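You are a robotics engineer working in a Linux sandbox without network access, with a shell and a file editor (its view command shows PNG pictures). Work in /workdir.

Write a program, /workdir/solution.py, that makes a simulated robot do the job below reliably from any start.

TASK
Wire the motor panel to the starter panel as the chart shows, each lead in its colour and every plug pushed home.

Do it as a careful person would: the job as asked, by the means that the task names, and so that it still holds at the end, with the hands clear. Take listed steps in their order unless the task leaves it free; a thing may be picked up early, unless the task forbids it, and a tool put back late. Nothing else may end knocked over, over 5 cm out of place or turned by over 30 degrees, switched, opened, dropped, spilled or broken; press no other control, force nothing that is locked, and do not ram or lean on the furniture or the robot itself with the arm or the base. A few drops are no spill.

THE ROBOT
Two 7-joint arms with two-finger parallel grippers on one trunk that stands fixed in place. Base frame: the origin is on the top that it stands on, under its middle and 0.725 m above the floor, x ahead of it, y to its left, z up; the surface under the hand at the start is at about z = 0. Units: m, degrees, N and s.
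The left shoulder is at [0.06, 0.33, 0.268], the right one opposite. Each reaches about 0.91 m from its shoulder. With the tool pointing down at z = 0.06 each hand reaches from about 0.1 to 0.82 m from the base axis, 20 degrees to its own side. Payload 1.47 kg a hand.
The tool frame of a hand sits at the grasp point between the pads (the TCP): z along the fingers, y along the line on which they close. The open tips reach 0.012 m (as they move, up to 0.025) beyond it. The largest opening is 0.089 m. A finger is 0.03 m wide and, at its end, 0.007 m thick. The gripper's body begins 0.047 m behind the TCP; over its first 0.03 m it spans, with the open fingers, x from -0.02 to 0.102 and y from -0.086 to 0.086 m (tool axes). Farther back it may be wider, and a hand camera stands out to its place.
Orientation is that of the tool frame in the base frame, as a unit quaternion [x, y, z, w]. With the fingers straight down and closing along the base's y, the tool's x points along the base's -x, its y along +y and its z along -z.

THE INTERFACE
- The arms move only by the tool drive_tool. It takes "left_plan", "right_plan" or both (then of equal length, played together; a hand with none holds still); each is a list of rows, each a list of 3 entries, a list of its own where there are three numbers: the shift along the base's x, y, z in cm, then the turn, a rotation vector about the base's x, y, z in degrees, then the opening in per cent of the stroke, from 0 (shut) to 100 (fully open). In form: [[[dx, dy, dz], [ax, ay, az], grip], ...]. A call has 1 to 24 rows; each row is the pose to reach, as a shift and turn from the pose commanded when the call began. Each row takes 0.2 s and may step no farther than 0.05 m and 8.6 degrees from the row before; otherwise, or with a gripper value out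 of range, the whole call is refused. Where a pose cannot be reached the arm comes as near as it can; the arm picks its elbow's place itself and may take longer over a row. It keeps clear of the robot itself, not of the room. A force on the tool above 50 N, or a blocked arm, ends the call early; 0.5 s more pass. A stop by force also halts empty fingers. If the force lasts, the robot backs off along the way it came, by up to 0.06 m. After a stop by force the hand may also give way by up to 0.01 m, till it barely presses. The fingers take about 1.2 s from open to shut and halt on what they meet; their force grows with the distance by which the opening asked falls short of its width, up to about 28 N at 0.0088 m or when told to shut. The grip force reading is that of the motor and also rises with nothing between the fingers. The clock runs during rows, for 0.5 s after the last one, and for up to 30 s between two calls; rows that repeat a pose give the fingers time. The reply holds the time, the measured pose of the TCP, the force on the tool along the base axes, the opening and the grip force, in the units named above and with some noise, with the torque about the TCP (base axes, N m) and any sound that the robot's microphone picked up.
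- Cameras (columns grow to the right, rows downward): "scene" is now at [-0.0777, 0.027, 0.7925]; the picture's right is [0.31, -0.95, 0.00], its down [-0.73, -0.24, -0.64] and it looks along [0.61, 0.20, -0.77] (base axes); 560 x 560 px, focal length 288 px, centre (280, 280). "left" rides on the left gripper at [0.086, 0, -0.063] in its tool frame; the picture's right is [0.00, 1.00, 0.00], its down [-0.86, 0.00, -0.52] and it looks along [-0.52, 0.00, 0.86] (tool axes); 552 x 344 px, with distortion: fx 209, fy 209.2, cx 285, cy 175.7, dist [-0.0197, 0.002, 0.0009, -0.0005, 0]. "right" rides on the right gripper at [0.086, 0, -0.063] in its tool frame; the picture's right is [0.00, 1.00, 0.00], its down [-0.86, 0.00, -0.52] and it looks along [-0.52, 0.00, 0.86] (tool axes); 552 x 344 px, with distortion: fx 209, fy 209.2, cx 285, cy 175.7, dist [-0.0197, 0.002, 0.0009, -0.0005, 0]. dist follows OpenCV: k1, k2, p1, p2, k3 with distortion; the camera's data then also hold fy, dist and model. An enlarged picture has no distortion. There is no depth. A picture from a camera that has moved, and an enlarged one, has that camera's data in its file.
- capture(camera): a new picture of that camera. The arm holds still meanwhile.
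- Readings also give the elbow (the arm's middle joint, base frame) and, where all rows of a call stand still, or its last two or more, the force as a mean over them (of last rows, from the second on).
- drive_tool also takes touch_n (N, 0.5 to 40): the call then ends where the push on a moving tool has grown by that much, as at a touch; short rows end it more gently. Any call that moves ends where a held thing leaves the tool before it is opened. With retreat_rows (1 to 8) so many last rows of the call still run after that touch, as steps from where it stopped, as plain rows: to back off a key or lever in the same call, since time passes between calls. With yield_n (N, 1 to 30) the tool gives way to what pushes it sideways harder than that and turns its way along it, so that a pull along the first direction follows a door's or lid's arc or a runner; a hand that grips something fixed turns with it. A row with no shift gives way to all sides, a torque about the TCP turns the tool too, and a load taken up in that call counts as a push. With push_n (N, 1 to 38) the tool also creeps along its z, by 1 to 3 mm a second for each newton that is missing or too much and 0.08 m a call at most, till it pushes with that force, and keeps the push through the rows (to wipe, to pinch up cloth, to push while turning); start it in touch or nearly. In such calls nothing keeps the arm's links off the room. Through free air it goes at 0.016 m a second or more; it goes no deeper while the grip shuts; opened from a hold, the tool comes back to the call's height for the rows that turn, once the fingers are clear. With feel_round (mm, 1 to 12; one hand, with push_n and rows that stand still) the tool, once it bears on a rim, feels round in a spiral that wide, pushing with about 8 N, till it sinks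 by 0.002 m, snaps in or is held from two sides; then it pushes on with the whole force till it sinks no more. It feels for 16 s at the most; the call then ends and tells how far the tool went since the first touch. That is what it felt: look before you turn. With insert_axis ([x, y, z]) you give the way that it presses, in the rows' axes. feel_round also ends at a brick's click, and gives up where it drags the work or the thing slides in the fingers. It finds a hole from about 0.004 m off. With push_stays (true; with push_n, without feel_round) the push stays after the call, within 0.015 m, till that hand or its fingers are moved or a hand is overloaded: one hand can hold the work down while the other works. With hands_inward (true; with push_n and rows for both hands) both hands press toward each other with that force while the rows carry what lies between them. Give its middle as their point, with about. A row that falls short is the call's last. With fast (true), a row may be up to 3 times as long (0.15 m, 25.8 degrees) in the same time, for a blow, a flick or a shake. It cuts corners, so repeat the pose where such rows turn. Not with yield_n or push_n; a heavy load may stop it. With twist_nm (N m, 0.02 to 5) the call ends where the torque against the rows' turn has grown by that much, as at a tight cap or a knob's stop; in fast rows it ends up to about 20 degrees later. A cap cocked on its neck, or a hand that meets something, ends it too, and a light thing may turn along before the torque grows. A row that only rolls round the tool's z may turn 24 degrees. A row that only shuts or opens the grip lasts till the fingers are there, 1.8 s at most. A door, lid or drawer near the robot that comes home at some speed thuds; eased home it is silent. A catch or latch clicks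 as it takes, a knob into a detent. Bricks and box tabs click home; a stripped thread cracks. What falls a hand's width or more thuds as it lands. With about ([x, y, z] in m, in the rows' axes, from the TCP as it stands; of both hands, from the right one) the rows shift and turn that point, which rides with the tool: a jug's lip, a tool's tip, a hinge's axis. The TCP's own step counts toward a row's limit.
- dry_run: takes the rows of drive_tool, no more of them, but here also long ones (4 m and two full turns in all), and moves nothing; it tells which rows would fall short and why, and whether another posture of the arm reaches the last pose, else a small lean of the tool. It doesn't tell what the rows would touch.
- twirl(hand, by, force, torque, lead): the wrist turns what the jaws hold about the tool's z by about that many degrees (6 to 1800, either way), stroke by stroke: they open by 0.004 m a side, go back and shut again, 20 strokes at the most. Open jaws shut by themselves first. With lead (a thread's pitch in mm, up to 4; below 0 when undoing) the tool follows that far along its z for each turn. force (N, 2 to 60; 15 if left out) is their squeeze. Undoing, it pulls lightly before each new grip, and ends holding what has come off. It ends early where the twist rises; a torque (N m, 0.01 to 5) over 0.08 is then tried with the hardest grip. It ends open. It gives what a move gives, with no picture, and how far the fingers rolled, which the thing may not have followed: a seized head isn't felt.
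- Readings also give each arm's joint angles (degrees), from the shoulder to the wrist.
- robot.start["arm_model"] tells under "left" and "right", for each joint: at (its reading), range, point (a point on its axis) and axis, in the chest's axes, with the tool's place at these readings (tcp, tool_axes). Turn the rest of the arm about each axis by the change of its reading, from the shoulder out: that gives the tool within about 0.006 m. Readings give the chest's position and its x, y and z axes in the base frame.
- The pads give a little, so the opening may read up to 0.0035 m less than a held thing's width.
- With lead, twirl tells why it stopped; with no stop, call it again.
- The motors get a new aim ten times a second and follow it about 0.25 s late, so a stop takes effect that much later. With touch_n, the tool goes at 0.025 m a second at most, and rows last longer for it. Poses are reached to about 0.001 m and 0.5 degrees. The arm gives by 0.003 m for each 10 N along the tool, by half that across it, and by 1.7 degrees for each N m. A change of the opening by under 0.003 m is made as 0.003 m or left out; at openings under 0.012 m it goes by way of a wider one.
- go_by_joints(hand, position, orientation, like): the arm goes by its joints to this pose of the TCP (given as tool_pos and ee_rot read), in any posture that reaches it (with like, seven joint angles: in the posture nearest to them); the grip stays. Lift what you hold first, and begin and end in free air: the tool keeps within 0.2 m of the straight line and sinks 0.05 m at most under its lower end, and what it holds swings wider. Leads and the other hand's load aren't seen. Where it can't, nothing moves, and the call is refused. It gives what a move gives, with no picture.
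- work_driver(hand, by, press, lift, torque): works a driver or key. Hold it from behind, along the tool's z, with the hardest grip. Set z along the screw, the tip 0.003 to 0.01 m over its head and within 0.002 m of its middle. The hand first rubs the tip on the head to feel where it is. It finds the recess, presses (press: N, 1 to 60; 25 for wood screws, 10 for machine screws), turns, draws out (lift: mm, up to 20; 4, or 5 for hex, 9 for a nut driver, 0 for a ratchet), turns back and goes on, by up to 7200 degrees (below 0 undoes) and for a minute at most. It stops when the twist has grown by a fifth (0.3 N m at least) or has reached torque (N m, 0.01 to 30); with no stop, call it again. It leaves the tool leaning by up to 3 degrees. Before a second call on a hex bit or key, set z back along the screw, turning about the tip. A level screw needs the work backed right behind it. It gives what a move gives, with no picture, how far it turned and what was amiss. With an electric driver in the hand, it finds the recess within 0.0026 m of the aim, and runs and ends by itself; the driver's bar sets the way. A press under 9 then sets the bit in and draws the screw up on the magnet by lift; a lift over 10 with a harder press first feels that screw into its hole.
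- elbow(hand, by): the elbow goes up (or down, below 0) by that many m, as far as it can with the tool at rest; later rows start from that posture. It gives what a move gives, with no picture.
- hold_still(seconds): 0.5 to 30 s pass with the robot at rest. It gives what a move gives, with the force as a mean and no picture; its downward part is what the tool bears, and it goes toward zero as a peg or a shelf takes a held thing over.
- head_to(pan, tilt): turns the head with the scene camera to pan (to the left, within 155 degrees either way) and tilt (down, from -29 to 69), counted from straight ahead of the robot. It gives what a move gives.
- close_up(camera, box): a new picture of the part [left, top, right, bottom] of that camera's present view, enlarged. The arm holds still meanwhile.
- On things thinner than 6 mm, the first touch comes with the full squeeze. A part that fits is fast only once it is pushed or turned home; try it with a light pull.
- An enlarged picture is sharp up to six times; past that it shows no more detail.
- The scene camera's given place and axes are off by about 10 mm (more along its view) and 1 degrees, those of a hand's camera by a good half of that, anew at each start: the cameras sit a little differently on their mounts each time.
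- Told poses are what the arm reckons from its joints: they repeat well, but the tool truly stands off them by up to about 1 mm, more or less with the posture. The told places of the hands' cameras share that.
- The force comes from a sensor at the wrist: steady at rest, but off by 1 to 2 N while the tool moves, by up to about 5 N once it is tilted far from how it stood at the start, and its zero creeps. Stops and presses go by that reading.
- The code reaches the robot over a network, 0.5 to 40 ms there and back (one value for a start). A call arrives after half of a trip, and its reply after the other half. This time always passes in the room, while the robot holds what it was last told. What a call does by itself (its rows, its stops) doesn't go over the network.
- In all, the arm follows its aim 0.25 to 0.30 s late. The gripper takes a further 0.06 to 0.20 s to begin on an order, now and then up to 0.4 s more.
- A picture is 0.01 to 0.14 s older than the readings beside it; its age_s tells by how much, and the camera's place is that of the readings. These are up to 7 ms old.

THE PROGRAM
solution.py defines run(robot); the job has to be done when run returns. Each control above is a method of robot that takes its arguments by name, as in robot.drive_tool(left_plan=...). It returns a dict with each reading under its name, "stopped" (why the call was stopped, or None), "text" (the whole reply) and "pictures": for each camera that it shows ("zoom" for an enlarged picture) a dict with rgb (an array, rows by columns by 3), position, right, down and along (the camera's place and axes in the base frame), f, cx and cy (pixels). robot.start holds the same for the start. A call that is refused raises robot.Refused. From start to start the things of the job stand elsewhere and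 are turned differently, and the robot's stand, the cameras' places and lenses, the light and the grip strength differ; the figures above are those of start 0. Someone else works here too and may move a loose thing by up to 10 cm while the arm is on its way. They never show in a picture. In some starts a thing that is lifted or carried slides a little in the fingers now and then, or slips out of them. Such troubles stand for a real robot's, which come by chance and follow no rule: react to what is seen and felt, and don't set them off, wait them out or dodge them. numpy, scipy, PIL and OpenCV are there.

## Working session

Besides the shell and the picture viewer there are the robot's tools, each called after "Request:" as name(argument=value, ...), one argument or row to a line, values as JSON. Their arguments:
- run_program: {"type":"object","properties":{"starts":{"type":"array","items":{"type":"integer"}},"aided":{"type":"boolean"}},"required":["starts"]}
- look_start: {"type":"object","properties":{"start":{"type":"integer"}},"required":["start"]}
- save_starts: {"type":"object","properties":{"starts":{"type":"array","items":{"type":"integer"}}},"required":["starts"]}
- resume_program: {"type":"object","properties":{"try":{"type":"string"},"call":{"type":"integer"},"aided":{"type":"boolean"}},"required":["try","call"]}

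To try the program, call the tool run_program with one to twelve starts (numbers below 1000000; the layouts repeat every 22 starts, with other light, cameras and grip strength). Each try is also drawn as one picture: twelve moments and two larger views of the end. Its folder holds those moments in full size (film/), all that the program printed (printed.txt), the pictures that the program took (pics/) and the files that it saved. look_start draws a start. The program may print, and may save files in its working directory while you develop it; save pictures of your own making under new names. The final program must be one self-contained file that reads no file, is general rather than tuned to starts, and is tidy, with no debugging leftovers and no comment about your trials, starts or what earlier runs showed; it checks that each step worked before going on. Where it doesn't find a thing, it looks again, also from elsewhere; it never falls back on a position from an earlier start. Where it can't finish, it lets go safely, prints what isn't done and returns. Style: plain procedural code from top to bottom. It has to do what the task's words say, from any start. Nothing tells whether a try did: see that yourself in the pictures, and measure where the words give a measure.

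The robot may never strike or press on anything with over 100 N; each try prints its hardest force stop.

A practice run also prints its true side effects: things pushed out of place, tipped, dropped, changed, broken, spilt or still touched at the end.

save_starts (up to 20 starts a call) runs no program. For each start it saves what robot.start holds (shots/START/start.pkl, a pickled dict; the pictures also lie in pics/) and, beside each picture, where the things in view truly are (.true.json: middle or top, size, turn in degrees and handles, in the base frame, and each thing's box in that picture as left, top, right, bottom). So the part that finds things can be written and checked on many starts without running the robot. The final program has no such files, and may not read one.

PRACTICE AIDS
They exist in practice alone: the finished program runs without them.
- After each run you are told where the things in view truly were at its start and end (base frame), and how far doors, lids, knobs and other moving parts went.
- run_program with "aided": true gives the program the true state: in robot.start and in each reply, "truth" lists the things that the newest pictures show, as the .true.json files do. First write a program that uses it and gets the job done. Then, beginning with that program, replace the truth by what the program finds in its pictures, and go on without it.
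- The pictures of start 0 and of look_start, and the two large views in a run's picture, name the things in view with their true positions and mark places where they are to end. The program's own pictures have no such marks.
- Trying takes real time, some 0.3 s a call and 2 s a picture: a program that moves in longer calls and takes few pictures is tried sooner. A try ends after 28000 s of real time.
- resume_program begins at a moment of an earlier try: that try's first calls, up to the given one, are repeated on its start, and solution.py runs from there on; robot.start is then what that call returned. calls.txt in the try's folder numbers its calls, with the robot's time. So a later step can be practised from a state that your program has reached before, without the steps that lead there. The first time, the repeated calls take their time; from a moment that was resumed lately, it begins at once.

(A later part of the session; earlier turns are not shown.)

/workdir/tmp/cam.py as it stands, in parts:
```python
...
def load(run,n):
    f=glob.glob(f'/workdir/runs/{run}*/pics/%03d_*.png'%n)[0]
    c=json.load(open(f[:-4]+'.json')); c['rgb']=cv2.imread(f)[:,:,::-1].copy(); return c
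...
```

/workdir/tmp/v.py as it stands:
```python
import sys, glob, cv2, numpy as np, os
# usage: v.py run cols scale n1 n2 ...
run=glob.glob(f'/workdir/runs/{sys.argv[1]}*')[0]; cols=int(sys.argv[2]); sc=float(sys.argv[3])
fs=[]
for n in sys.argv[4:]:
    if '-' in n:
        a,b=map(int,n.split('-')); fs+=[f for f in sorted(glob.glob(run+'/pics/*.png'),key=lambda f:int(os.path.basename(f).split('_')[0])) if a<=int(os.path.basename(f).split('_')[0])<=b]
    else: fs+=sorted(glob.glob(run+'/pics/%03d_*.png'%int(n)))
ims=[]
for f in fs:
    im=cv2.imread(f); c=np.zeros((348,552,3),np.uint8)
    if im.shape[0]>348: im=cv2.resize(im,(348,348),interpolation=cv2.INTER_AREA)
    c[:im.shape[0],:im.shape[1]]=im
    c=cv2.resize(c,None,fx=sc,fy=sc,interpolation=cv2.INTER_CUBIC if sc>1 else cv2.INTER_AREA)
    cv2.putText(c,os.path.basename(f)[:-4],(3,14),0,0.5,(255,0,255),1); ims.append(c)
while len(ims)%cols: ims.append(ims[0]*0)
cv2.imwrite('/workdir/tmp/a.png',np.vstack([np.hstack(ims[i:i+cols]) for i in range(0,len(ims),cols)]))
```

```bash
cd /workdir; ls runs; d=$(ls -d runs/* | tail -1); echo $d; ls $d $d/pics | grep -v json | tr '\n' ' '; cut -c1-330 $d/log.txt
```

```text
002_start1
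004_start0
005_start0
006_start0
006_start1
006_start12
006_start19
006_start3
006_start9
runs/006_start9
runs/006_start9: calls.txt film film.png log.txt pics printed.txt solution.py  runs/006_start9/pics: 000_left.png 000_right.png 000_scene.png 005_left.png 007_left.png 010_left.png 012_left.png 014_left.png 017_left.png 019_left.png 021_left.png 024_left.png 026_left.png 027_zoom.png 030_zoom.png 032_zoom.png 034_zoom.png clock: 2.2 | tool_pos: [0.4795, -0.1402, 0.4798] | ee_rot: [0.001, 1.0, 0.0, 0.0] | contact_force: [0.0, 0.5, -0.3] | mean force: [-0.25, 0.09, 0.18] | torque: [-0.08, 0.0, 0.0] | gripper_width: 0.0889 | gripper_force: 0.1 | joint angles: [19.0, 5.1, 5.9, 68.4, -0.5, 106.5, -155.2] | elbow: [0.132, -0.299, 0.5549] | right joints
clock: 6.9 | tool_pos: [0.5, 0.2121, 0.2493] | ee_rot: [0.675, 0.674, -0.213, 0.212] | contact_force: [0.0, -0.9, -2.0] | torque: [-0.07, 0.01, -0.01] | gripper_width: 0.0889 | gripper_force: 0.1 | joint angles: [-2.5, -4.1, 1.7, 123.2, 38.7, 67.1, 71.7] | elbow: [0.0909, 0.33, 0.5638]
clock: 8.0 | tool_pos: [0.4998, 0.2118, 0.2494] | ee_rot: [0.675, 0.674, -0.213, 0.212] | contact_force: [0.2, -0.7, -2.2] | mean force: [0.25, -0.73, -2.22] | torque: [-0.1, 0.03, -0.01] | gripper_width: 0.0889 | gripper_force: 0.0 | joint angles: [-2.5, -4.2, 1.8, 123.3, 38.7, 67.0, 71.6] | elbow: [0.0909, 0.33, 0.5638] | left
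clock: 10.0 | tool_pos: [0.3394, 0.128, 0.1759] | ee_rot: [0.495, 0.829, -0.131, 0.223] | contact_force: [0.6, -1.0, -2.5] | mean force: [0.2, -1.17, -2.42] | torque: [-0.03, -0.02, 0.01] | gripper_width: 0.0889 | gripper_force: 0.3 | joint angles: [4.5, -41.0, 27.9, 165.1, 58.3, 39.3, 106.0] | elbow: [-0.099, 0.3181, 0.5201] | 
clock: 12.5 | tool_pos: [0.4012, 0.1276, 0.1777] | ee_rot: [0.827, 0.498, -0.222, 0.134] | contact_force: [-0.1, -0.1, -1.4] | mean force: [-0.23, -0.02, -1.25] | torque: [-0.08, 0.03, 0.01] | gripper_width: 0.0889 | gripper_force: 0.0 | joint angles: [1.8, -5.9, 13.8, 134.5, 34.9, 63.3, 58.1] | elbow: [0.0799, 0.3172, 0.5652] |
clock: 14.5 | tool_pos: [0.369, 0.1243, 0.1457] | ee_rot: [0.708, 0.705, -0.033, 0.032] | contact_force: [0.2, -0.1, -0.5] | mean force: [0.0, -0.09, -0.6] | torque: [0.01, 0.03, 0.0] | gripper_width: 0.0889 | gripper_force: 0.0 | joint angles: [1.7, -15.9, 29.6, 146.4, 17.3, 46.2, 108.3] | elbow: [0.0229, 0.305, 0.562] | left j
clock: 16.9 | tool_pos: [0.6305, 0.1251, 0.145] | ee_rot: [0.706, 0.707, -0.029, 0.029] | contact_force: [0.0, 0.1, -0.6] | mean force: [0.3, 0.01, -0.31] | torque: [-0.02, 0.0, 0.0] | gripper_width: 0.0889 | gripper_force: 0.1 | joint angles: [0.7, 31.2, 22.0, 91.1, -8.0, 58.2, 113.8] | elbow: [0.2528, 0.3082, 0.493] | left joi
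clock: 19.0 | tool_pos: [0.5997, 0.1272, 0.1774] | ee_rot: [0.498, 0.827, -0.134, 0.221] | contact_force: [0.9, -0.7, -1.7] | mean force: [0.77, -0.61, -1.76] | torque: [-0.01, 0.05, -0.03] | gripper_width: 0.0889 | gripper_force: 0.1 | joint angles: [-16.1, 14.2, 33.4, 119.0, 27.6, 31.1, 111.3] | elbow: [0.1781, 0.334, 0.5409] 
clock: 21.6 | tool_pos: [0.6603, 0.1266, 0.1769] | ee_rot: [0.828, 0.498, -0.221, 0.133] | contact_force: [0.1, -0.2, -1.6] | mean force: [-0.01, 0.03, -1.38] | torque: [-0.09, 0.07, -0.02] | gripper_width: 0.0889 | gripper_force: 0.0 | joint angles: [-11.4, 48.1, 34.4, 65.7, 4.2, 78.9, 75.8] | elbow: [0.3079, 0.35, 0.4309] | le
clock: 23.5 | tool_pos: [0.6302, 0.1592, 0.1827] | ee_rot: [0.642, 0.64, -0.297, 0.299] | contact_force: [0.3, -0.8, -3.2] | mean force: [0.26, -0.73, -2.99] | torque: [-0.28, 0.02, -0.04] | gripper_width: 0.0889 | gripper_force: 0.0 | joint angles: [-33.8, 33.5, 42.8, 100.8, 34.5, 55.3, 72.4] | elbow: [0.241, 0.4079, 0.491] | l
clock: 25.9 | tool_pos: [0.3704, 0.1588, 0.1814] | ee_rot: [0.641, 0.641, -0.3, 0.298] | contact_force: [0.7, -0.5, -3.0] | mean force: [-0.02, -0.76, -2.52] | torque: [-0.29, 0.06, -0.07] | gripper_width: 0.0889 | gripper_force: 0.0 | joint angles: [-48.0, -27.8, 46.0, 152.6, 71.7, 79.7, 46.5] | elbow: [0.0179, 0.227, 0.5439] |
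clock: 28.4 | tool_pos: [0.6196, 0.15, 0.3206] | ee_rot: [0.614, 0.616, -0.349, 0.349] | contact_force: [0.2, -1.1, -3.7] | mean force: [0.6, -1.06, -3.25] | torque: [-0.38, 0.01, -0.02] | gripper_width: 0.0889 | gripper_force: 0.0 | joint angles: [-42.7, 25.6, 51.0, 95.8, 43.0, 68.2, 77.7] | elbow: [0.203, 0.4061, 0.518] | left
clock: 31.4 | tool_pos: [0.7197, 0.1765, 0.1954] | ee_rot: [0.69, 0.707, 0.152, 0.032] | contact_force: [-0.1, 0.0, -0.4] | mean force: [0.47, 0.09, -0.29] | torque: [0.01, -0.03, 0.01] | gripper_width: 0.0889 | gripper_force: 0.0 | joint angles: [4.6, 35.5, 17.6, 78.1, -28.2, 59.3, 122.3] | elbow: [0.2691, 0.2969, 0.478] | left
clock: 33.5 | tool_pos: [0.5001, 0.1765, 0.1922] | ee_rot: [0.705, 0.704, 0.062, -0.061] | contact_force: [-0.5, 0.3, 0.2] | mean force: [-1.13, 0.18, 0.11] | torque: [-0.05, -0.07, -0.01] | gripper_width: 0.0889 | gripper_force: 0.0 | joint angles: [-0.6, 4.7, 24.5, 117.6, -12.5, 62.7, 120.1] | elbow: [0.132, 0.309, 0.556] | le
clock: 35.7 | tool_pos: [0.2996, 0.1764, 0.1931] | ee_rot: [0.705, 0.704, 0.062, -0.061] | contact_force: [-0.1, -0.2, 0.4] | mean force: [-0.78, -0.35, 0.28] | torque: [0.02, -0.02, 0.0] | gripper_width: 0.0889 | gripper_force: 0.1 | joint angles: [8.6, -34.2, 27.4, 150.0, 7.0, 66.4, 117.9] | elbow: [-0.0679, 0.325, 0.5371] | l
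```

```bash
cd /workdir; python3 tmp/v.py 006_start9 4 0.85 4-34
```

```text
(no output)
```

View /workdir/tmp/a.png

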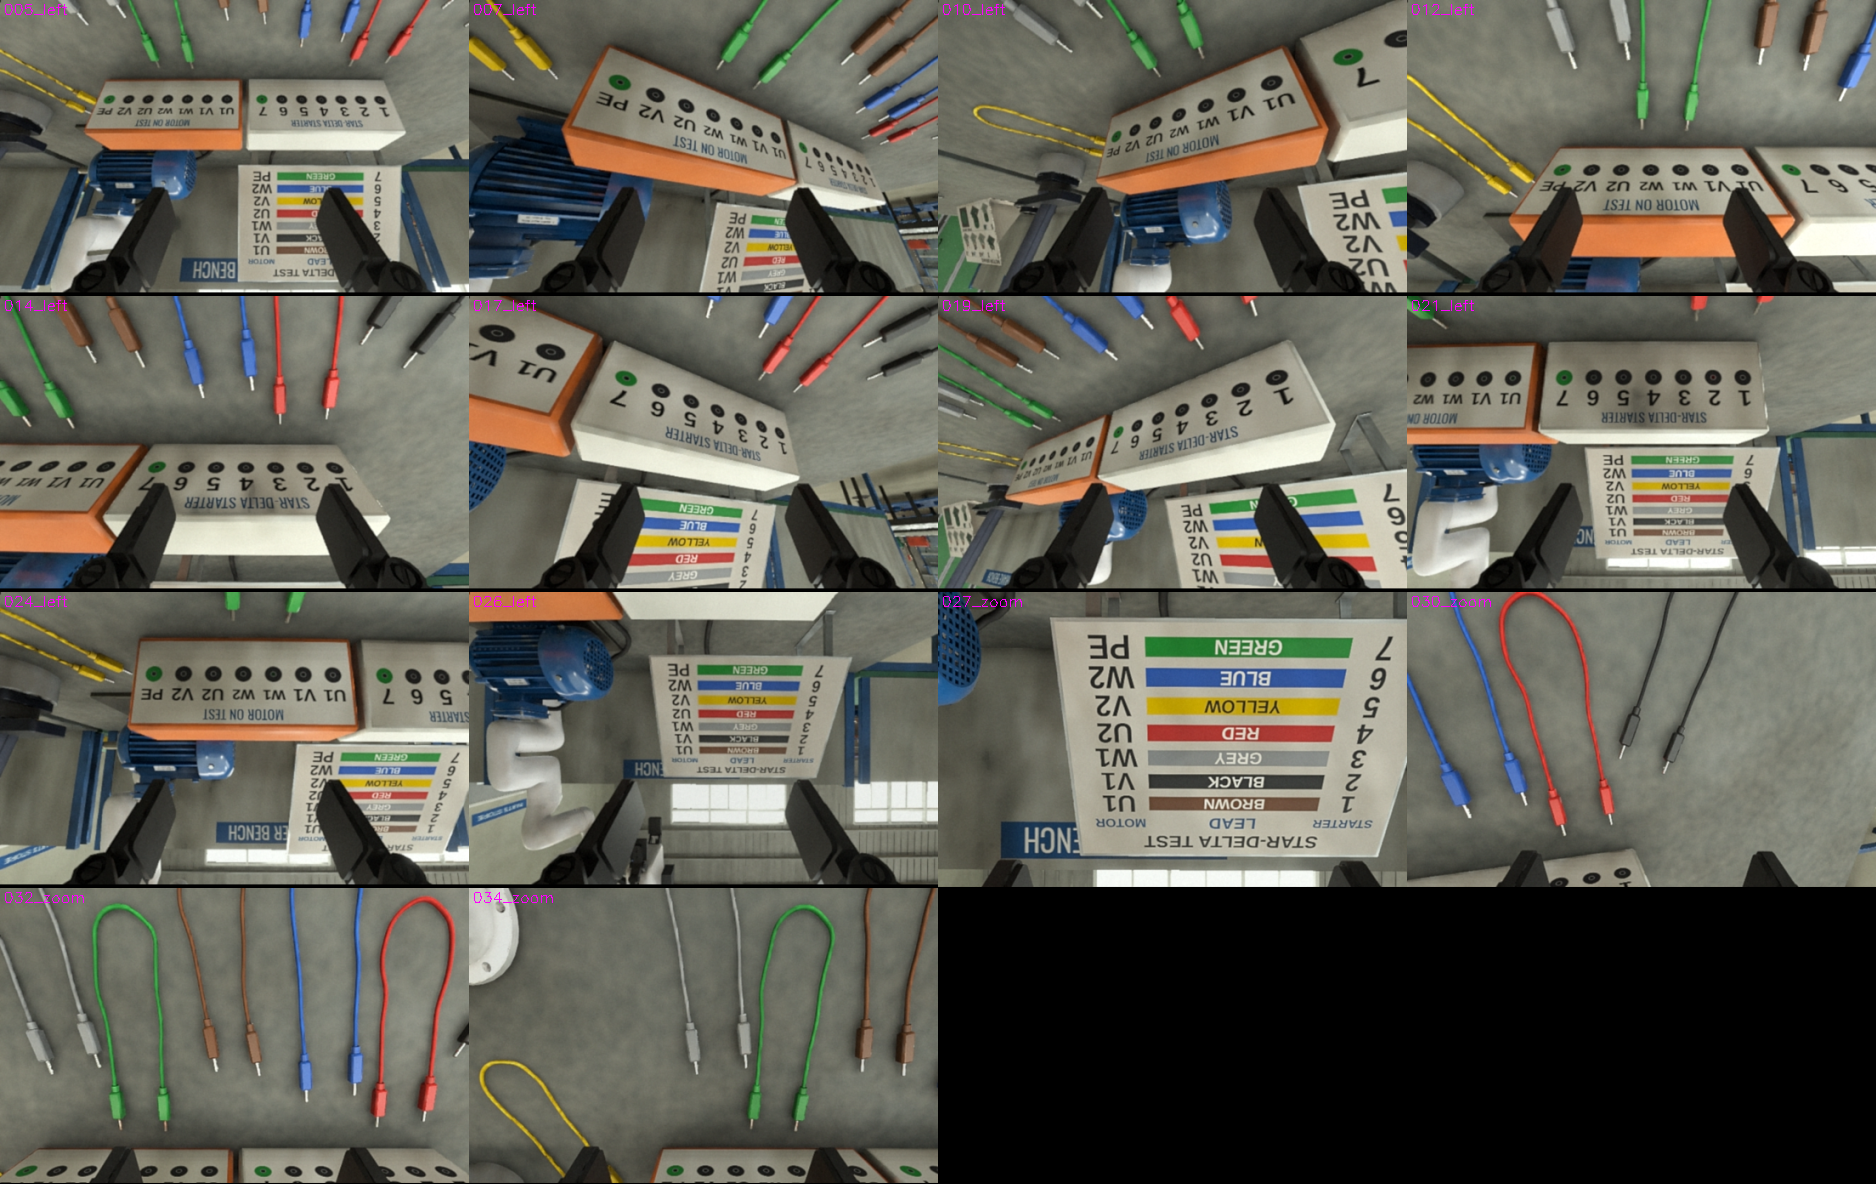

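```bash
mkdir -p /workdir/src; cd /workdir/src; cat > p1_cam.py <<'E'


# ---------------------------------------------------------------- cameras

def unit(v):
    return np.asarray(v, float) / np.linalg.norm(v)


def camera(pic, mount):
    """A picture's camera, corrected by the mount's error (turn and shift in the camera's own axes)."""
    told = np.array([pic['right'], pic['down'], pic['along']], float)
    return {'axes': Rot.from_rotvec(mount[:3]).as_matrix() @ told,
            'at': np.array(pic['position'], float) + mount[3:] @ told,
            'K': np.array([[pic['f'], 0, pic['cx']], [0, pic.get('fy', pic['f']), pic['cy']], [0, 0, 1.0]]),
            'dist': np.array(pic.get('dist', np.zeros(5)), float),
            'rgb': pic['rgb']}


def project(cam, points):
    q = (np.asarray(points, float) - cam['at']) @ cam['axes'].T
    depth = np.maximum(q[..., 2], 1e-4)
    x, y = np.clip(q[..., 0] / depth, -3, 3), np.clip(q[..., 1] / depth, -3, 3)
    k1, k2, p1, p2, k3 = cam['dist']
    r2 = x * x + y * y
    radial = 1 + r2 * (k1 + r2 * (k2 + r2 * k3))
    u = x * radial + 2 * p1 * x * y + p2 * (r2 + 2 * x * x)
    v = y * radial + 2 * p2 * x * y + p1 * (r2 + 2 * y * y)
    K = cam['K']
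    return np.stack([K[0, 0] * u + K[0, 2], K[1, 1] * v + K[1, 2]], -1)


def on_plane(cam, pixels, point, normal):
    """Where the rays through these pixels meet a plane."""
    flat = cv2.undistortPoints(np.reshape(pixels, (-1, 1, 2)).astype(float), cam['K'], cam['dist']).reshape(-1, 2)
    rays = np.c_[flat, np.ones(len(flat))] @ cam['axes']
    hits = cam['at'] + rays * (np.dot(point - cam['at'], normal) / (rays @ normal))[:, None]
    return hits.reshape(np.shape(pixels)[:-1] + (3,))


def grid(corner, across, down, width, height):
    """Points of a plane, one for each pixel of a picture of that plane."""
    return corner + np.arange(width)[None, :, None] * across + np.arange(height)[:, None, None] * down


def sample(cam, points, image=None):
    """The picture (or an image of its size) at these points, and which of them are in view."""
    image = cam['rgb'] if image is None else image
    uv = project(cam, points).astype(np.float32)
    seen = (uv >= 0).all(-1) & (uv[..., 0] <= image.shape[1] - 1) & (uv[..., 1] <= image.shape[0] - 1)
    return cv2.remap(image.astype(np.float32), uv[..., 0], uv[..., 1], cv2.INTER_LINEAR,
                     borderMode=cv2.BORDER_REPLICATE), seen
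E
cat > p2_sock.py <<'E'


# ---------------------------------------------------------------- panels and chart

def find_socket_rows(cam):
    """Rows of seven evenly spaced round sockets, as points at the sockets' height."""
    red = cv2.GaussianBlur(cam['rgb'][..., 0], (0, 0), 0.8)
    plate = cv2.morphologyEx(red, cv2.MORPH_CLOSE, np.ones((19, 19), np.uint8))
    spots = []
    for level in (0.5, 0.6, 0.7):
        for outline in cv2.findContours((red < level * plate).astype(np.uint8), cv2.RETR_LIST, cv2.CHAIN_APPROX_NONE)[0]:
            area = cv2.contourArea(outline)
            if len(outline) < 12 or not 30 < area < 500:
                continue
            middle, (a, b), _ = cv2.fitEllipse(outline)
            if min(a, b) > 0.45 * max(a, b) and abs(area / (np.pi * a * b / 4) - 1) < 0.06:
                spot = on_plane(cam, np.array(middle), SOCKET_Z * UP, UP)
                if all(np.linalg.norm(spot - other) > 0.01 for other in spots):
                    spots.append(spot)
    spots, rows = np.reshape(spots, (-1, 3)), []
    for first in spots:
        for last in spots:
            if abs(np.linalg.norm(last - first) - 6 * PITCH) < 0.025 and np.cross(last - first, cam['at'] - first)[2] > 0:
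                row = np.linspace(first, last, 7)
                miss = np.linalg.norm(row[:, None] - spots, axis=2).min(1)
                if (miss < 0.004).sum() >= 6:
                    rows.append((np.minimum(miss, 0.01).sum(), row))
    kept = []
    for _, row in sorted(rows, key=lambda item: item[0]):
        if all(np.linalg.norm(row[3] - other[3]) > 6 * PITCH for other in kept):
            kept.append(row)
    return sorted(kept, key=lambda row: row[3, 0])


def panel_axes(panel):
    """Unit vectors along a panel's row of sockets and out of its face; a panel is (x, y, z, yaw, pitch)."""
    along = np.array([np.cos(panel[3]), np.sin(panel[3]), 0])
    return along, np.cross(UP, along)


def panel_sockets(panel):
    return panel[:3] + np.arange(-3, 4)[:, None] * panel[4] * panel_axes(panel)[0]


def socket_pixel(cam, guess, along, out):
    """The pixel of a socket's middle, from a circle fitted to its rim; None unless the whole rim shows."""
    step, half = 0.00025, 80
    patch, seen = sample(cam, grid(guess - half * step * (along + UP), step * along, step * UP, 2 * half + 1, 2 * half + 1))
    red = cv2.GaussianBlur(patch[..., 0], (0, 0), 1.5)
    disc = cv2.circle(np.zeros((81, 81), np.float32), (40, 40), 38, 1.0, -1)
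    match = cv2.matchTemplate(-red, disc, cv2.TM_CCOEFF_NORMED)
    middle = np.array(cv2.minMaxLoc(match)[3], float) + 40
    turn = np.linspace(0, 2 * np.pi, 48, endpoint=False)
    spokes, radii = np.c_[np.cos(turn), np.sin(turn)], np.arange(26, 53.0)
    for _ in range(2):
        at = (middle + spokes[:, None] * radii[None, :, None]).astype(np.float32)
        lines = cv2.remap(red, at[..., 0], at[..., 1], cv2.INTER_LINEAR, borderMode=cv2.BORDER_REPLICATE)
        inner, outer = np.median(lines[:, :3]), np.median(lines[:, -5:])
        if outer < 1.4 * inner:
            return None
        rim = radii[0] + np.clip((outer - lines - 0.2 * (outer - inner)) / (0.6 * (outer - inner)), 0, 1).sum(1)
        model = np.c_[spokes, np.ones(48), np.cos(2 * turn), np.sin(2 * turn)]
        fit = np.linalg.lstsq(model, rim, rcond=None)[0]
        middle = middle + fit[:2]
    inside = cv2.circle(np.zeros(seen.shape, np.uint8), tuple(int(v) for v in middle), 48, 1, -1) > 0
    if np.std(rim - model @ fit) > 1.5 or abs(fit[2] - 39) > 6 or not seen[inside].all():
        return None
    return project(cam, guess + (middle[0] - half) * step * along + (middle[1] - half) * step * UP)


def calibrate(pics, panels, mount):
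    """Fits the hand camera's mount and both panels to the sockets seen from several sides."""
    for _ in range(3):
        sights = []
        for pic in pics:
            cam, found = camera(pic, mount), {}
            for n, panel in enumerate(panels):
                along, out = panel_axes(panel)
                for k, guess in enumerate(panel_sockets(panel)):
                    if np.linalg.norm(guess - cam['at']) < 0.42 and unit(cam['at'] - guess) @ out > 0.5:
                        pixel = socket_pixel(cam, guess, along, out)
                        if pixel is not None:
                            found[7 * n + k] = pixel
            if len(found) >= 3:
                sights.append((pic, list(found), np.array(list(found.values()))))

        def misses(x):
            sockets = np.vstack([panel_sockets(x[6:11]), panel_sockets(x[11:16])])
            slack = x[16:].reshape(-1, 6)
            parts = [(project(camera(pic, x[:6] + own), sockets[which]) - pixels).ravel() / 0.15
                     for (pic, which, pixels), own in zip(sights, slack)]
            return np.concatenate(parts + [x[:3] / 0.012, x[3:6] / 0.006, slack[:, :3].ravel() / 0.0008,
                                           slack[:, 3:].ravel() / 0.0003, (x[[8, 13]] - SOCKET_Z) / 0.002])

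        fit = least_squares(misses, np.r_[mount, panels[0], panels[1], np.zeros(6 * len(sights))],
                            loss='soft_l1', f_scale=2, x_scale=0.001)
        mount, panels = fit.x[:6], [fit.x[6:11], fit.x[11:16]]
    count = sum(len(which) for _, which, _ in sights)
    return mount, panels, count, 0.15 * np.median(np.abs(fit.fun[:2 * count])) if count else np.inf
E
cat > p0_head.py <<'E'
"""Wires the motor panel to the starter panel as the chart shows."""
import cv2
import numpy as np
from scipy import ndimage
from scipy.optimize import least_squares, linear_sum_assignment
from scipy.spatial.transform import Rotation as Rot

UP = np.array([0.0, 0.0, 1.0])
SOCKET_Z, PITCH = 0.05, 0.034
E
cd ../tmp; cat > lib.py <<'E'
import glob, json, os, cv2, numpy as np
np.set_printoptions(precision=4,suppress=True,linewidth=170)
exec(''.join(open(f).read() for f in sorted(glob.glob('/workdir/src/p*.py'))))
def loadf(f):
    c=json.load(open(f[:-4]+'.json')); c['rgb']=cv2.imread(f)[:,:,::-1].copy(); return c
def num(f): return int(os.path.basename(f).split('_')[0])
def picfiles(run): return [f for f in sorted(glob.glob(f'/workdir/runs/{run}/pics/*.png'),key=num) if num(f)>0]
def pics_of(run): return [loadf(f) for f in picfiles(run)]
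def save(im,name='a'): cv2.imwrite(f'/workdir/tmp/{name}.png',np.clip(im,0,255).astype(np.uint8)[...,::-1] if im.ndim==3 else np.clip(im,0,255).astype(np.uint8))
def tile(ims,cols):
    h=max(i.shape[0] for i in ims); w=max(i.shape[1] for i in ims)
    out=np.zeros((h*((len(ims)+cols-1)//cols),w*cols,3),np.float32)
    for k,i in enumerate(ims):
        if i.ndim==2: i=np.dstack([i]*3)
        out[k//cols*h:k//cols*h+i.shape[0],k%cols*w:k%cols*w+i.shape[1]]=i
    return out
E
cat > t4.py <<'E'
from lib import *
import time,pickle
for s in [0,1,3,9,12,19]:
    P=pics_of(f'006_start{s}'); t=time.time()
    rows=find_socket_rows(camera(P[0],np.zeros(6)))
    panels=[np.r_[r[3],np.arctan2(*(r[6]-r[0])[1::-1]),np.linalg.norm(r[6]-r[0])/6] for r in rows]
    print(s,len(rows),panels)
    for sub in (range(9),[0,1,2,3,4,7],[0,3,4,5,6,8]):
        m,p,n,e=calibrate([P[i] for i in sub],panels,np.zeros(6))
        print('   ',np.degrees(m[:3]).round(2),(m[3:]*1000).round(1),p[0],p[1],n,round(e,3),round(time.time()-t,1))
        if len(sub)==9: pickle.dump((m,p),open(f'cal{s}.pkl','wb'))
E
python3 t4.py
```

```text
0 2 [array([0.3649, 0.0678, 0.05  , 0.0043, 0.0351]), array([0.6365, 0.0687, 0.05  , 0.0015, 0.0349])]
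    [-0.25  0.03 -0.2 ] [-1.6 -3.5  2.9] [ 0.368   0.0748  0.0498 -0.002   0.034 ] [ 0.6319  0.0744  0.0498 -0.002   0.0341] 82 0.032 5.9
    [-0.25  0.01 -0.17] [-1.8 -3.4  2.8] [ 0.3681  0.0748  0.0501 -0.0015  0.034 ] [ 0.6318  0.0746  0.0502 -0.0009  0.034 ] 57 0.03 9.0
    [-0.28  0.05 -0.25] [-1.5 -3.4  3.1] [ 0.3679  0.0748  0.0495 -0.0024  0.034 ] [ 0.632   0.0741  0.0496 -0.0033  0.0341] 56 0.027 12.0
1 2 [array([ 0.3723,  0.0743,  0.05  , -0.0006,  0.0333]), array([0.6326, 0.0744, 0.05  , 0.0024, 0.0339])]
    [0.37 0.58 0.16] [ 2.1 -0.8 -5.1] [ 0.369   0.0748  0.05   -0.0004  0.034 ] [ 0.6329  0.0747  0.0499 -0.0001  0.0341] 84 0.023 4.9
    [0.37 0.58 0.17] [ 1.9 -0.8 -5.1] [ 0.3688  0.0748  0.0501 -0.0005  0.034 ] [0.6327 0.0747 0.05   0.0005 0.034 ] 58 0.022 7.7
    [0.36 0.58 0.17] [ 2.2 -0.7 -4.9] [ 0.3691  0.0747  0.0499 -0.      0.034 ] [ 0.6331  0.0746  0.0498 -0.0002  0.0341] 58 0.025 10.4
3 2 [array([0.3735, 0.0768, 0.05  , 0.0038, 0.0344]), array([0.6403, 0.0783, 0.05  , 0.0087, 0.0343])]
    [ 0.2   0.29 -0.17] [-6.6 -0.1  5.4] [ 0.3673  0.0748  0.0507 -0.0012  0.0341] [ 0.6315  0.0745  0.0507 -0.0009  0.0341] 83 0.022 4.9
    [ 0.2   0.31 -0.2 ] [-6.8 -0.3  5.5] [ 0.3671  0.0749  0.0504 -0.0019  0.0341] [ 0.6315  0.0744  0.0504 -0.0016  0.0341] 57 0.022 8.2
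    [ 0.2   0.3  -0.15] [-6.4 -0.   5.4] [ 0.3675  0.0747  0.0508 -0.0006  0.0341] [ 0.6317  0.0745  0.0508 -0.0006  0.034 ] 57 0.021 11.8
9 2 [array([ 0.3706,  0.0772,  0.05  , -0.0044,  0.0338]), array([ 0.6341,  0.0761,  0.05  , -0.0046,  0.0341])]
    [-0.31  0.03  0.26] [-1.5  2.6  1.2] [0.3683 0.075  0.05   0.0019 0.0341] [0.6323 0.0755 0.05   0.002  0.034 ] 82 0.027 5.6
    [-0.31  0.05  0.24] [-1.2  2.6  1.2] [0.3684 0.075  0.05   0.0013 0.0341] [0.6325 0.0754 0.0499 0.002  0.034 ] 56 0.028 8.3
    [-0.3   0.03  0.24] [-1.7  2.7  1. ] [0.3681 0.0751 0.0501 0.0018 0.0341] [0.6321 0.0755 0.0501 0.0014 0.034 ] 56 0.029 11.1
12 2 [array([0.3742, 0.0845, 0.05  , 0.0067, 0.034 ]), array([0.6339, 0.0862, 0.05  , 0.0063, 0.0331])]
    [ 0.57 -0.49 -0.37] [-8.5  2.4  3.7] [ 0.3683  0.0751  0.0497 -0.0004  0.0341] [ 0.6324  0.0751  0.0497 -0.0001  0.034 ] 82 0.027 6.8
    [ 0.58 -0.48 -0.37] [-8.6  2.2  3.7] [ 0.3683  0.0752  0.0497 -0.0003  0.034 ] [0.6322 0.0753 0.0497 0.0004 0.034 ] 57 0.026 10.2
    [ 0.57 -0.49 -0.38] [-8.4  2.4  3.7] [ 0.3683  0.0749  0.0497 -0.0001  0.0341] [ 0.6325  0.0749  0.0497 -0.0002  0.0341] 56 0.029 13.7
19 2 [array([0.3734, 0.0804, 0.05  , 0.011 , 0.0333]), array([0.6319, 0.0837, 0.05  , 0.0109, 0.0333])]
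    [ 0.4   0.55 -0.27] [-0.3  2.5 -0.3] [0.3679 0.0747 0.0496 0.0011 0.034 ] [0.6318 0.075  0.0496 0.0012 0.034 ] 82 0.025 6.1
    [ 0.39  0.54 -0.27] [-0.3  2.7 -0.4] [0.3679 0.0747 0.0498 0.0013 0.0341] [0.6319 0.0751 0.0497 0.0018 0.034 ] 56 0.026 9.2
    [ 0.39  0.53 -0.26] [-0.4  2.4 -0.1] [0.3679 0.0746 0.0495 0.002  0.0341] [0.6318 0.075  0.0494 0.0016 0.034 ] 56 0.025 11.9
```

```bash
cd /workdir; cat > exp_common.py <<'E'
import numpy as np, time, pickle
from scipy.spatial.transform import Rotation as Rot
S = {}
def pose(hand='left'):
    r = S['r']
    return np.array(r[hand+'_tool_pos']), Rot.from_quat(r[hand+'_ee_rot'])
LOG = []
def log(*a):
    open('log.txt', 'a').write(' '.join(str(x) for x in a)+'\n')
def show(r, hand='left'):
    S['r'] = r
    extra = [l for l in r['text'].split('\n') if not l.startswith(('left_', 'right_', 'chest', 'head pan', 'clock', 'left joints', 'right joints', 'hardest', 'stops so'))]
    log(r['clock'], r[hand+'_tool_pos'], 'F', r[hand+'_contact_force'], 'T', r[hand+'_torque'], 'w', r[hand+'_gripper_width'], r[hand+'_gripper_force'], extra)
def move(robot, hand, p, R, grip=100, hold=0, **kw):
    p0, R0 = pose(hand)
    d = np.array(p)-p0; a = (R*R0.inv()).as_rotvec(degrees=True)
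    n = int(max(np.ceil(np.linalg.norm(d)/0.03), np.ceil(np.linalg.norm(a)/7.5), 1))
    rows = [[list(d*100*k/n), list(a*k/n), grip] for k in range(1, n+1)]
    show(robot.drive_tool(**{hand+'_plan': rows+rows[-1:]*hold}, **kw), hand)
def rel(robot, d, grip, hold=0, **kw):
    show(robot.drive_tool(left_plan=[[list(np.array(d)*100.), [0,0,0], grip]]*(1+hold), **kw))
DOWN = Rot.from_quat([0,1,0,0])
def ori(yaw=0, pitch=0, roll=0):
    return Rot.from_euler('z', yaw, degrees=True)*Rot.from_euler('y', -roll, degrees=True)*Rot.from_euler('x', -pitch, degrees=True)*Rot.from_euler('z', -90, degrees=True)*DOWN
def begin(robot):
    S['r'] = robot.start
    p, R = pose('right')
    move(robot, 'right', [0.48, -0.14, 0.48], R)
    show(robot.go_by_joints(hand='left', position=[0.5, 0.2, 0.2], orientation=list(ori().as_quat()), like=[15, 0, 0, 110, 0, 70, 105]))
def pick(robot, x, y, yaw):
    back = Rot.from_euler('z', yaw, degrees=True).apply([0, 0.009, 0])
    p = np.array([x, y, 0])+back
    move(robot, 'left', p+[0,0,0.12], ori(yaw), 30)
    move(robot, 'left', p+[0,0,0.035], ori(yaw), 30)
    move(robot, 'left', p+[0,0,0.0275], ori(yaw), 30, hold=1)
    rel(robot, [0,0,0], 0)
    move(robot, 'left', p+[0,0.02,0.11], ori(yaw), 0)
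def over(robot, x):
    R = ori(0, -10, 15*(x > 0.6))
    move(robot, 'left', np.array([x, 0.25, 0.27])-R.apply([0.086, 0, -0.063]), R, 100, hold=1)
    robot.close_up(camera='left', box=[85, 20, 485, 270])
E
cat exp_common.py - > solution.py <<'E'
def run(robot):
    begin(robot)
    pick(robot, 0.470, 0.151, 5)
    move(robot, 'left', [0.470, 0.13, 0.0713], ori(), 0)
    move(robot, 'left', [0.470, 0.117, 0.0713], ori(), 0, hold=2)
    robot.close_up(camera='left', box=[205, 215, 365, 315])
    for k in range(14):
        rel(robot, [0, -0.002, 0], 0, hold=2)
        if k in (1, 8): robot.close_up(camera='left', box=[205, 215, 365, 315])
        if S['r']['left_contact_force'][1] > 33: break
    robot.close_up(camera='left', box=[205, 215, 365, 315])
    rel(robot, [0,0,0], 25)
    robot.close_up(camera='left', box=[205, 215, 365, 315])
    rel(robot, [0,0.003,0.04], 25)
    pick(robot, 0.526, 0.157, 5)
    move(robot, 'left', [0.734, 0.14, 0.11], ori(), 0)
    move(robot, 'left', [0.7352, 0.117, 0.0725], ori(), 0, hold=2)
    robot.close_up(camera='left', box=[205, 215, 365, 315])
    for k in range(14):
        rel(robot, [0, -0.002, 0], 0, hold=2)
        if S['r']['left_contact_force'][1] > 33: break
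    robot.close_up(camera='left', box=[205, 215, 365, 315])
    rel(robot, [0,0,0], 25)
    rel(robot, [0,0.003,0.04], 25)
    over(robot, 0.6)
    move(robot, 'left', [0.6, 0.25, 0.15], ori(0, 35))
    robot.capture(camera='left')
E
```

```text
(no output)
```

Request:
run_program(
  starts=[0],
)

```text
start 0: the program ran to its end; ended at 66 s after 59 calls; force stops 1, the hardest at 50 N; side effects: none; picture: runs/007_start0/film.png
truly, at the start (base frame, m): brown test lead middle [0.486, 0.273, 0.003]; brown plug middle [0.526, 0.157, 0.006], turned -175.0 degrees; brown plug middle [0.47, 0.151, 0.006], turned -175.0 degrees; black test lead middle [0.838, 0.237, 0.003]; black plug middle [0.857, 0.116, 0.006], turned -180.0 degrees; black plug middle [0.801, 0.119, 0.006], turned 173.0 degrees; grey test lead middle [0.359, 0.376, 0.001]; grey plug middle [0.385, 0.256, 0.006], turned 179.0 degrees; grey plug middle [0.329, 0.257, 0.006], turned 179.0 degrees; red test lead middle [0.743, 0.262, 0.003]; red plug middle [0.728, 0.14, 0.006], turned 161.0 degrees; red plug middle [0.676, 0.16, 0.006], turned 158.0 degrees; yellow test lead middle [0.211, 0.291, 0.003]; yellow plug middle [0.247, 0.173, 0.006], turned -176.0 degrees; yellow plug middle [0.191, 0.169, 0.006], turned -176.0 degrees; blue test lead middle [0.571, 0.306, 0.003]
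truly, at the end (base frame, m): brown test lead middle [0.463, 0.22, 0.015]; brown plug middle [0.543, 0.139, 0.006], turned -157.0 degrees; brown plug middle [0.47, 0.088, 0.05], turned -180.0 degrees; black test lead middle [0.838, 0.237, 0.003]; black plug middle [0.857, 0.116, 0.006], turned -180.0 degrees; black plug middle [0.801, 0.119, 0.006], turned 173.0 degrees; grey test lead middle [0.359, 0.376, 0.001]; grey plug middle [0.385, 0.256, 0.006], turned 179.0 degrees; grey plug middle [0.329, 0.257, 0.006], turned 179.0 degrees; red test lead middle [0.743, 0.262, 0.003]; red plug middle [0.728, 0.14, 0.006], turned 161.0 degrees; red plug middle [0.676, 0.16, 0.006], turned 158.0 degrees; yellow test lead middle [0.211, 0.291, 0.003]; yellow plug middle [0.247, 0.173, 0.006], turned -176.0 degrees; yellow plug middle [0.191, 0.169, 0.006], turned -176.0 degrees; blue test lead middle [0.571, 0.306, 0.003]
```

```bash
cd /workdir; d=$(ls -d runs/* | tail -1); echo $d; cut -c1-250 $d/log.txt; python3 tmp/v.py $(basename $d) 3 1.1 1-200
```

```text
runs/007_start0
2.1 [0.48, -0.14, 0.4797] F [0.1, -0.5, 0.6] T [0.07, 0.04, -0.01] w 0.0888 0.0 []
8.0 [0.4997, 0.1997, 0.2002] F [-0.1, -0.1, 0.3] T [0.0, 0.0, 0.0] w 0.0888 0.0 []
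9.3 [0.4693, 0.1604, 0.12] F [0.1, 0.0, 0.1] T [0.02, 0.01, 0.01] w 0.0269 0.1 []
10.5 [0.4693, 0.1602, 0.0352] F [0.1, -0.2, 0.2] T [0.04, 0.03, -0.01] w 0.0269 0.0 []
11.4 [0.4691, 0.1593, 0.0271] F [0.0, -0.2, 0.0] T [0.03, 0.0, 0.0] w 0.0269 0.0 []
12.7 [0.4691, 0.1593, 0.0271] F [0.0, -0.2, 0.2] T [0.02, -0.01, 0.0] w 0.0123 27.9 []
13.9 [0.4693, 0.181, 0.1107] F [0.3, -0.1, -0.3] T [0.01, 0.04, 0.0] w 0.0123 28.5 []
15.1 [0.4701, 0.1293, 0.0705] F [0.1, 0.2, 0.0] T [-0.03, 0.03, 0.0] w 0.0123 27.5 []
16.2 [0.4694, 0.1168, 0.0713] F [0.0, 0.1, 0.0] T [-0.02, 0.01, 0.0] w 0.0123 27.6 []
17.4 [0.4701, 0.115, 0.0713] F [0.0, 0.1, -0.2] T [-0.02, 0.01, 0.01] w 0.0123 27.7 []
18.5 [0.4699, 0.1131, 0.0712] F [0.1, -0.1, -0.3] T [0.01, 0.02, 0.01] w 0.0123 27.9 []
19.7 [0.4704, 0.1111, 0.071] F [0.2, 0.0, -0.3] T [0.0, 0.04, 0.0] w 0.0123 28.7 []
20.8 [0.4701, 0.1091, 0.0709] F [0.1, 0.8, -0.1] T [-0.03, 0.06, -0.01] w 0.0123 27.6 []
21.9 [0.47, 0.1081, 0.0709] F [-0.3, 2.3, -0.3] T [0.03, 0.06, -0.01] w 0.0123 27.8 []
23.1 [0.4702, 0.1072, 0.0709] F [-0.2, 4.8, -0.9] T [0.1, 0.02, 0.0] w 0.0123 27.6 []
24.2 [0.47, 0.1039, 0.071] F [-0.1, 2.9, -1.5] T [0.08, 0.02, 0.0] w 0.0123 27.7 []
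25.3 [0.4698, 0.1032, 0.071] F [0.9, 3.0, -1.8] T [0.11, 0.03, 0.03] w 0.0123 28.3 []
26.5 [0.47, 0.1022, 0.071] F [0.1, 5.9, -0.6] T [0.1, 0.04, 0.0] w 0.0123 27.8 []
27.6 [0.4699, 0.1016, 0.0711] F [-1.4, 8.7, 1.0] T [0.11, 0.08, -0.05] w 0.0123 28.6 []
28.8 [0.4699, 0.1011, 0.0709] F [-1.9, 11.2, 3.3] T [0.09, 0.06, -0.07] w 0.0123 27.8 []
29.9 [0.4698, 0.1003, 0.071] F [-2.7, 13.5, 4.4] T [0.11, 0.09, -0.09] w 0.0123 27.6 []
31.0 [0.47, 0.096, 0.071] F [-1.6, 10.4, 3.1] T [0.06, 0.06, -0.07] w 0.0123 28.3 ['heard: snap']
32.1 [0.47, 0.096, 0.071] F [-1.3, 11.6, 2.0] T [0.07, 0.04, -0.07] w 0.0123 27.8 []
33.5 [0.47, 0.096, 0.071] F [0.1, 0.1, 0.2] T [-0.02, 0.02, 0.0] w 0.0224 0.1 []
34.3 [0.4694, 0.0926, 0.1113] F [0.3, -0.1, 0.3] T [0.0, 0.05, 0.0] w 0.0224 0.0 []
35.8 [0.5264, 0.1659, 0.1199] F [0.0, 0.0, 0.3] T [0.0, 0.0, 0.0] w 0.0263 0.1 []
36.9 [0.526, 0.1655, 0.0377] F [-0.2, 1.0, 5.8] T [-0.01, -0.08, 0.01] w 0.0263 0.2 []
37.8 [0.5313, 0.1662, 0.0351] F [4.7, 0.9, 13.0] T [-0.17, -0.27, 0.06] w 0.0283 3.3 []
39.0 [0.5309, 0.1663, 0.0372] F [-1.0, 0.0, 2.3] T [-0.02, 0.07, -0.01] w 0.0 21.6 ['stopped in row 1 (left hand): the force on the tool passed its limit at 50 N (the readings are from after the stop); the commanded pose is now the measured one']
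40.1 [0.5259, 0.186, 0.1102] F [0.3, -0.3, 0.2] T [0.05, 0.05, 0.0] w 0.0 20.5 []
42.3 [0.7342, 0.1398, 0.1101] F [0.3, 0.0, 0.4] T [-0.01, 0.03, 0.0] w 0.0 20.6 []
43.7 [0.7348, 0.1164, 0.0723] F [0.2, -0.1, 0.0] T [0.01, 0.04, 0.01] w 0.0 20.3 []
44.8 [0.7355, 0.1147, 0.0725] F [-0.1, 0.0, 0.1] T [0.0, -0.01, 0.0] w 0.0 20.0 []
46.0 [0.7349, 0.1127, 0.0724] F [0.1, -0.1, 0.0] T [0.01, 0.02, 0.0] w 0.0 20.4 []
47.1 [0.7346, 0.1109, 0.0725] F [0.2, -0.1, 0.1] T [0.0, 0.04, 0.0] w 0.0 20.7 []
48.2 [0.7352, 0.1091, 0.0724] F [0.2, 0.0, 0.0] T [-0.01, 0.03, 0.0] w 0.0 20.6 []
49.4 [0.7349, 0.1068, 0.0725] F [0.4, 0.0, -0.1] T [0.0, 0.06, 0.0] w 0.0 20.6 []
50.5 [0.7346, 0.1048, 0.0725] F [0.4, 0.0, 0.2] T [-0.01, 0.06, 0.0] w 0.0 20.8 []
51.6 [0.7355, 0.1027, 0.0724] F [0.3, -0.1, 0.0] T [0.0, 0.05, 0.0] w 0.0 20.2 []
52.8 [0.7347, 0.1007, 0.0725] F [0.2, -0.1, -0.3] T [0.02, 0.04, 0.01] w 0.0 20.5 []
53.9 [0.7352, 0.0985, 0.072] F [0.3, 0.1, -0.2] T [-0.01, 0.05, 0.01] w 0.0 20.8 []
55.0 [0.7349, 0.0966, 0.0721] F [0.2, 0.0, 0.0] T [-0.01, 0.03, 0.01] w 0.0 20.7 []
56.2 [0.7346, 0.0949, 0.0724] F [0.2, 0.0, 0.1] T [-0.02, 0.04, 0.0] w 0.0 20.7 []
57.3 [0.7352, 0.0931, 0.0724] F [0.2, -0.1, 0.1] T [0.01, 0.03, 0.01] w 0.0 20.3 []
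58.4 [0.7348, 0.0907, 0.0724] F [0.1, 0.1, -0.1] T [-0.03, 0.02, 0.0] w 0.0 20.0 []
59.6 [0.7362, 0.0908, 0.0723] F [-1.3, 2.8, 0.5] T [-0.05, 0.0, -0.02] w 0.0 20.7 []
60.9 [0.7351, 0.0909, 0.0718] F [-0.8, 3.2, 0.0] T [-0.04, 0.03, 0.03] w 0.0216 0.0 []
61.6 [0.7344, 0.0913, 0.1096] F [-0.1, 0.1, -1.5] T [-0.01, 0.0, 0.0] w 0.0221 0.0 []
63.6 [0.5998, 0.1768, 0.1958] F [0.2, 0.0, 0.1] T [-0.01, 0.04, 0.01] w 0.0888 0.0 []
65.5 [0.6003, 0.2491, 0.1497] F [-0.6, -0.3, 0.1] T [0.03, -0.06, 0.05] w 0.0888 0.2 []
```

View /workdir/tmp/a.png

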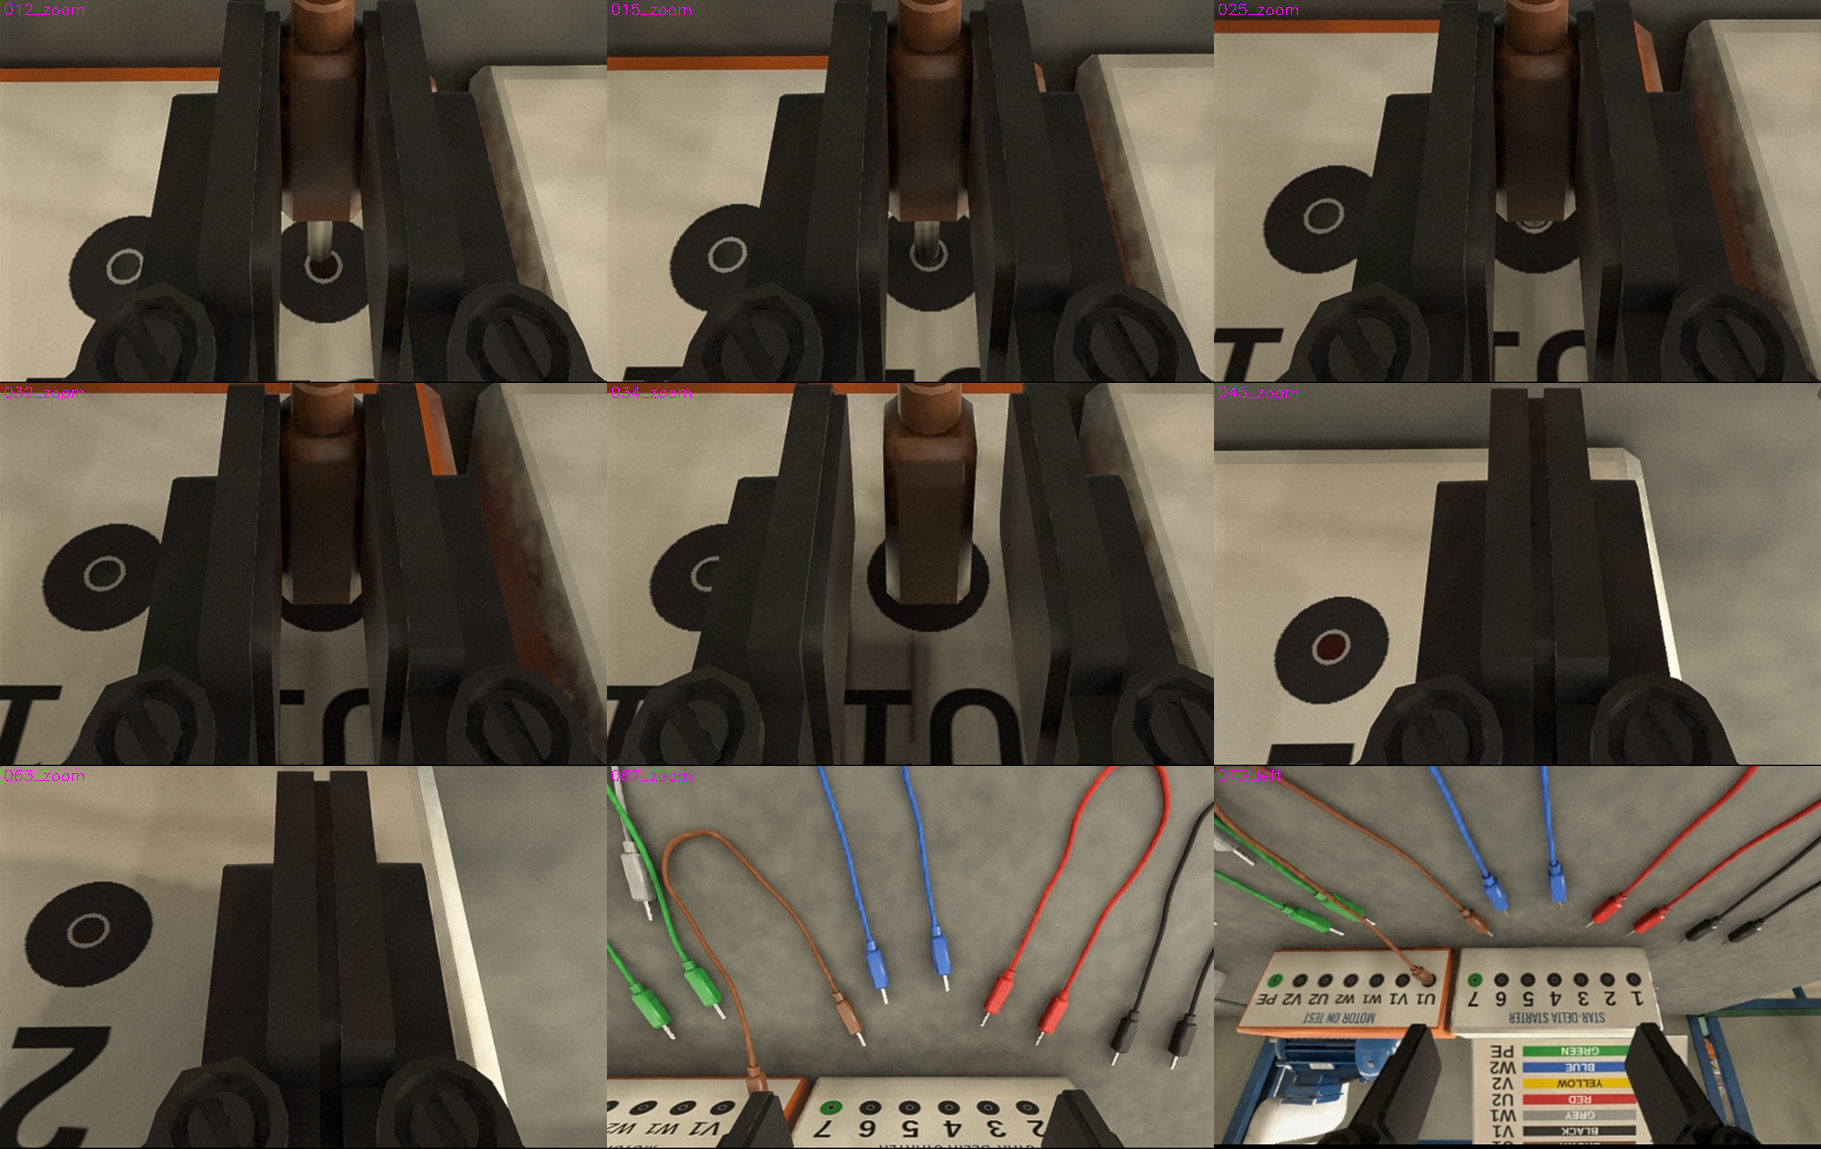

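```bash
cd /workdir; sed -n 9,13p runs/007_start0/calls.txt; cat exp_common.py - > solution.py <<'E'
def run(robot):
    S['r'] = robot.start
    for dx, dz in [(0.001,0),(0.0015,0),(0.002,0),(0.003,0),(0,0.0015),(0,-0.0015),(0,0.0025),(0,-0.0025)]:
        log('offset', dx, dz)
        move(robot, 'left', [0.470+dx, 0.117, 0.0713+dz], ori(), 0, hold=1)
        rel(robot, [0, -0.014, 0], 0, touch_n=3)
        rel(robot, [0, 0.010, 0], 0)
    move(robot, 'left', [0.470, 0.117, 0.0713], ori(), 0, hold=1)
    log('push')
    show(robot.drive_tool(left_plan=[[[0,0,0],[0,0,0],0]]*15, push_n=25, insert_axis=[0,-1,0]))
    robot.close_up(camera='left', box=[205, 215, 365, 315])
    rel(robot, [0,0,0], 0, hold=2)
    log('pull')
    rel(robot, [0,0.02,0], 0, touch_n=3)
    rel(robot, [0,0,0], 25)
    rel(robot, [0,0.0,0.04], 25)
    over(robot, 0.5)
E
```

```text
9 16.2 s drive_tool
10 16.2 s close_up
11 17.4 s drive_tool
12 18.5 s drive_tool
13 18.5 s close_up
```

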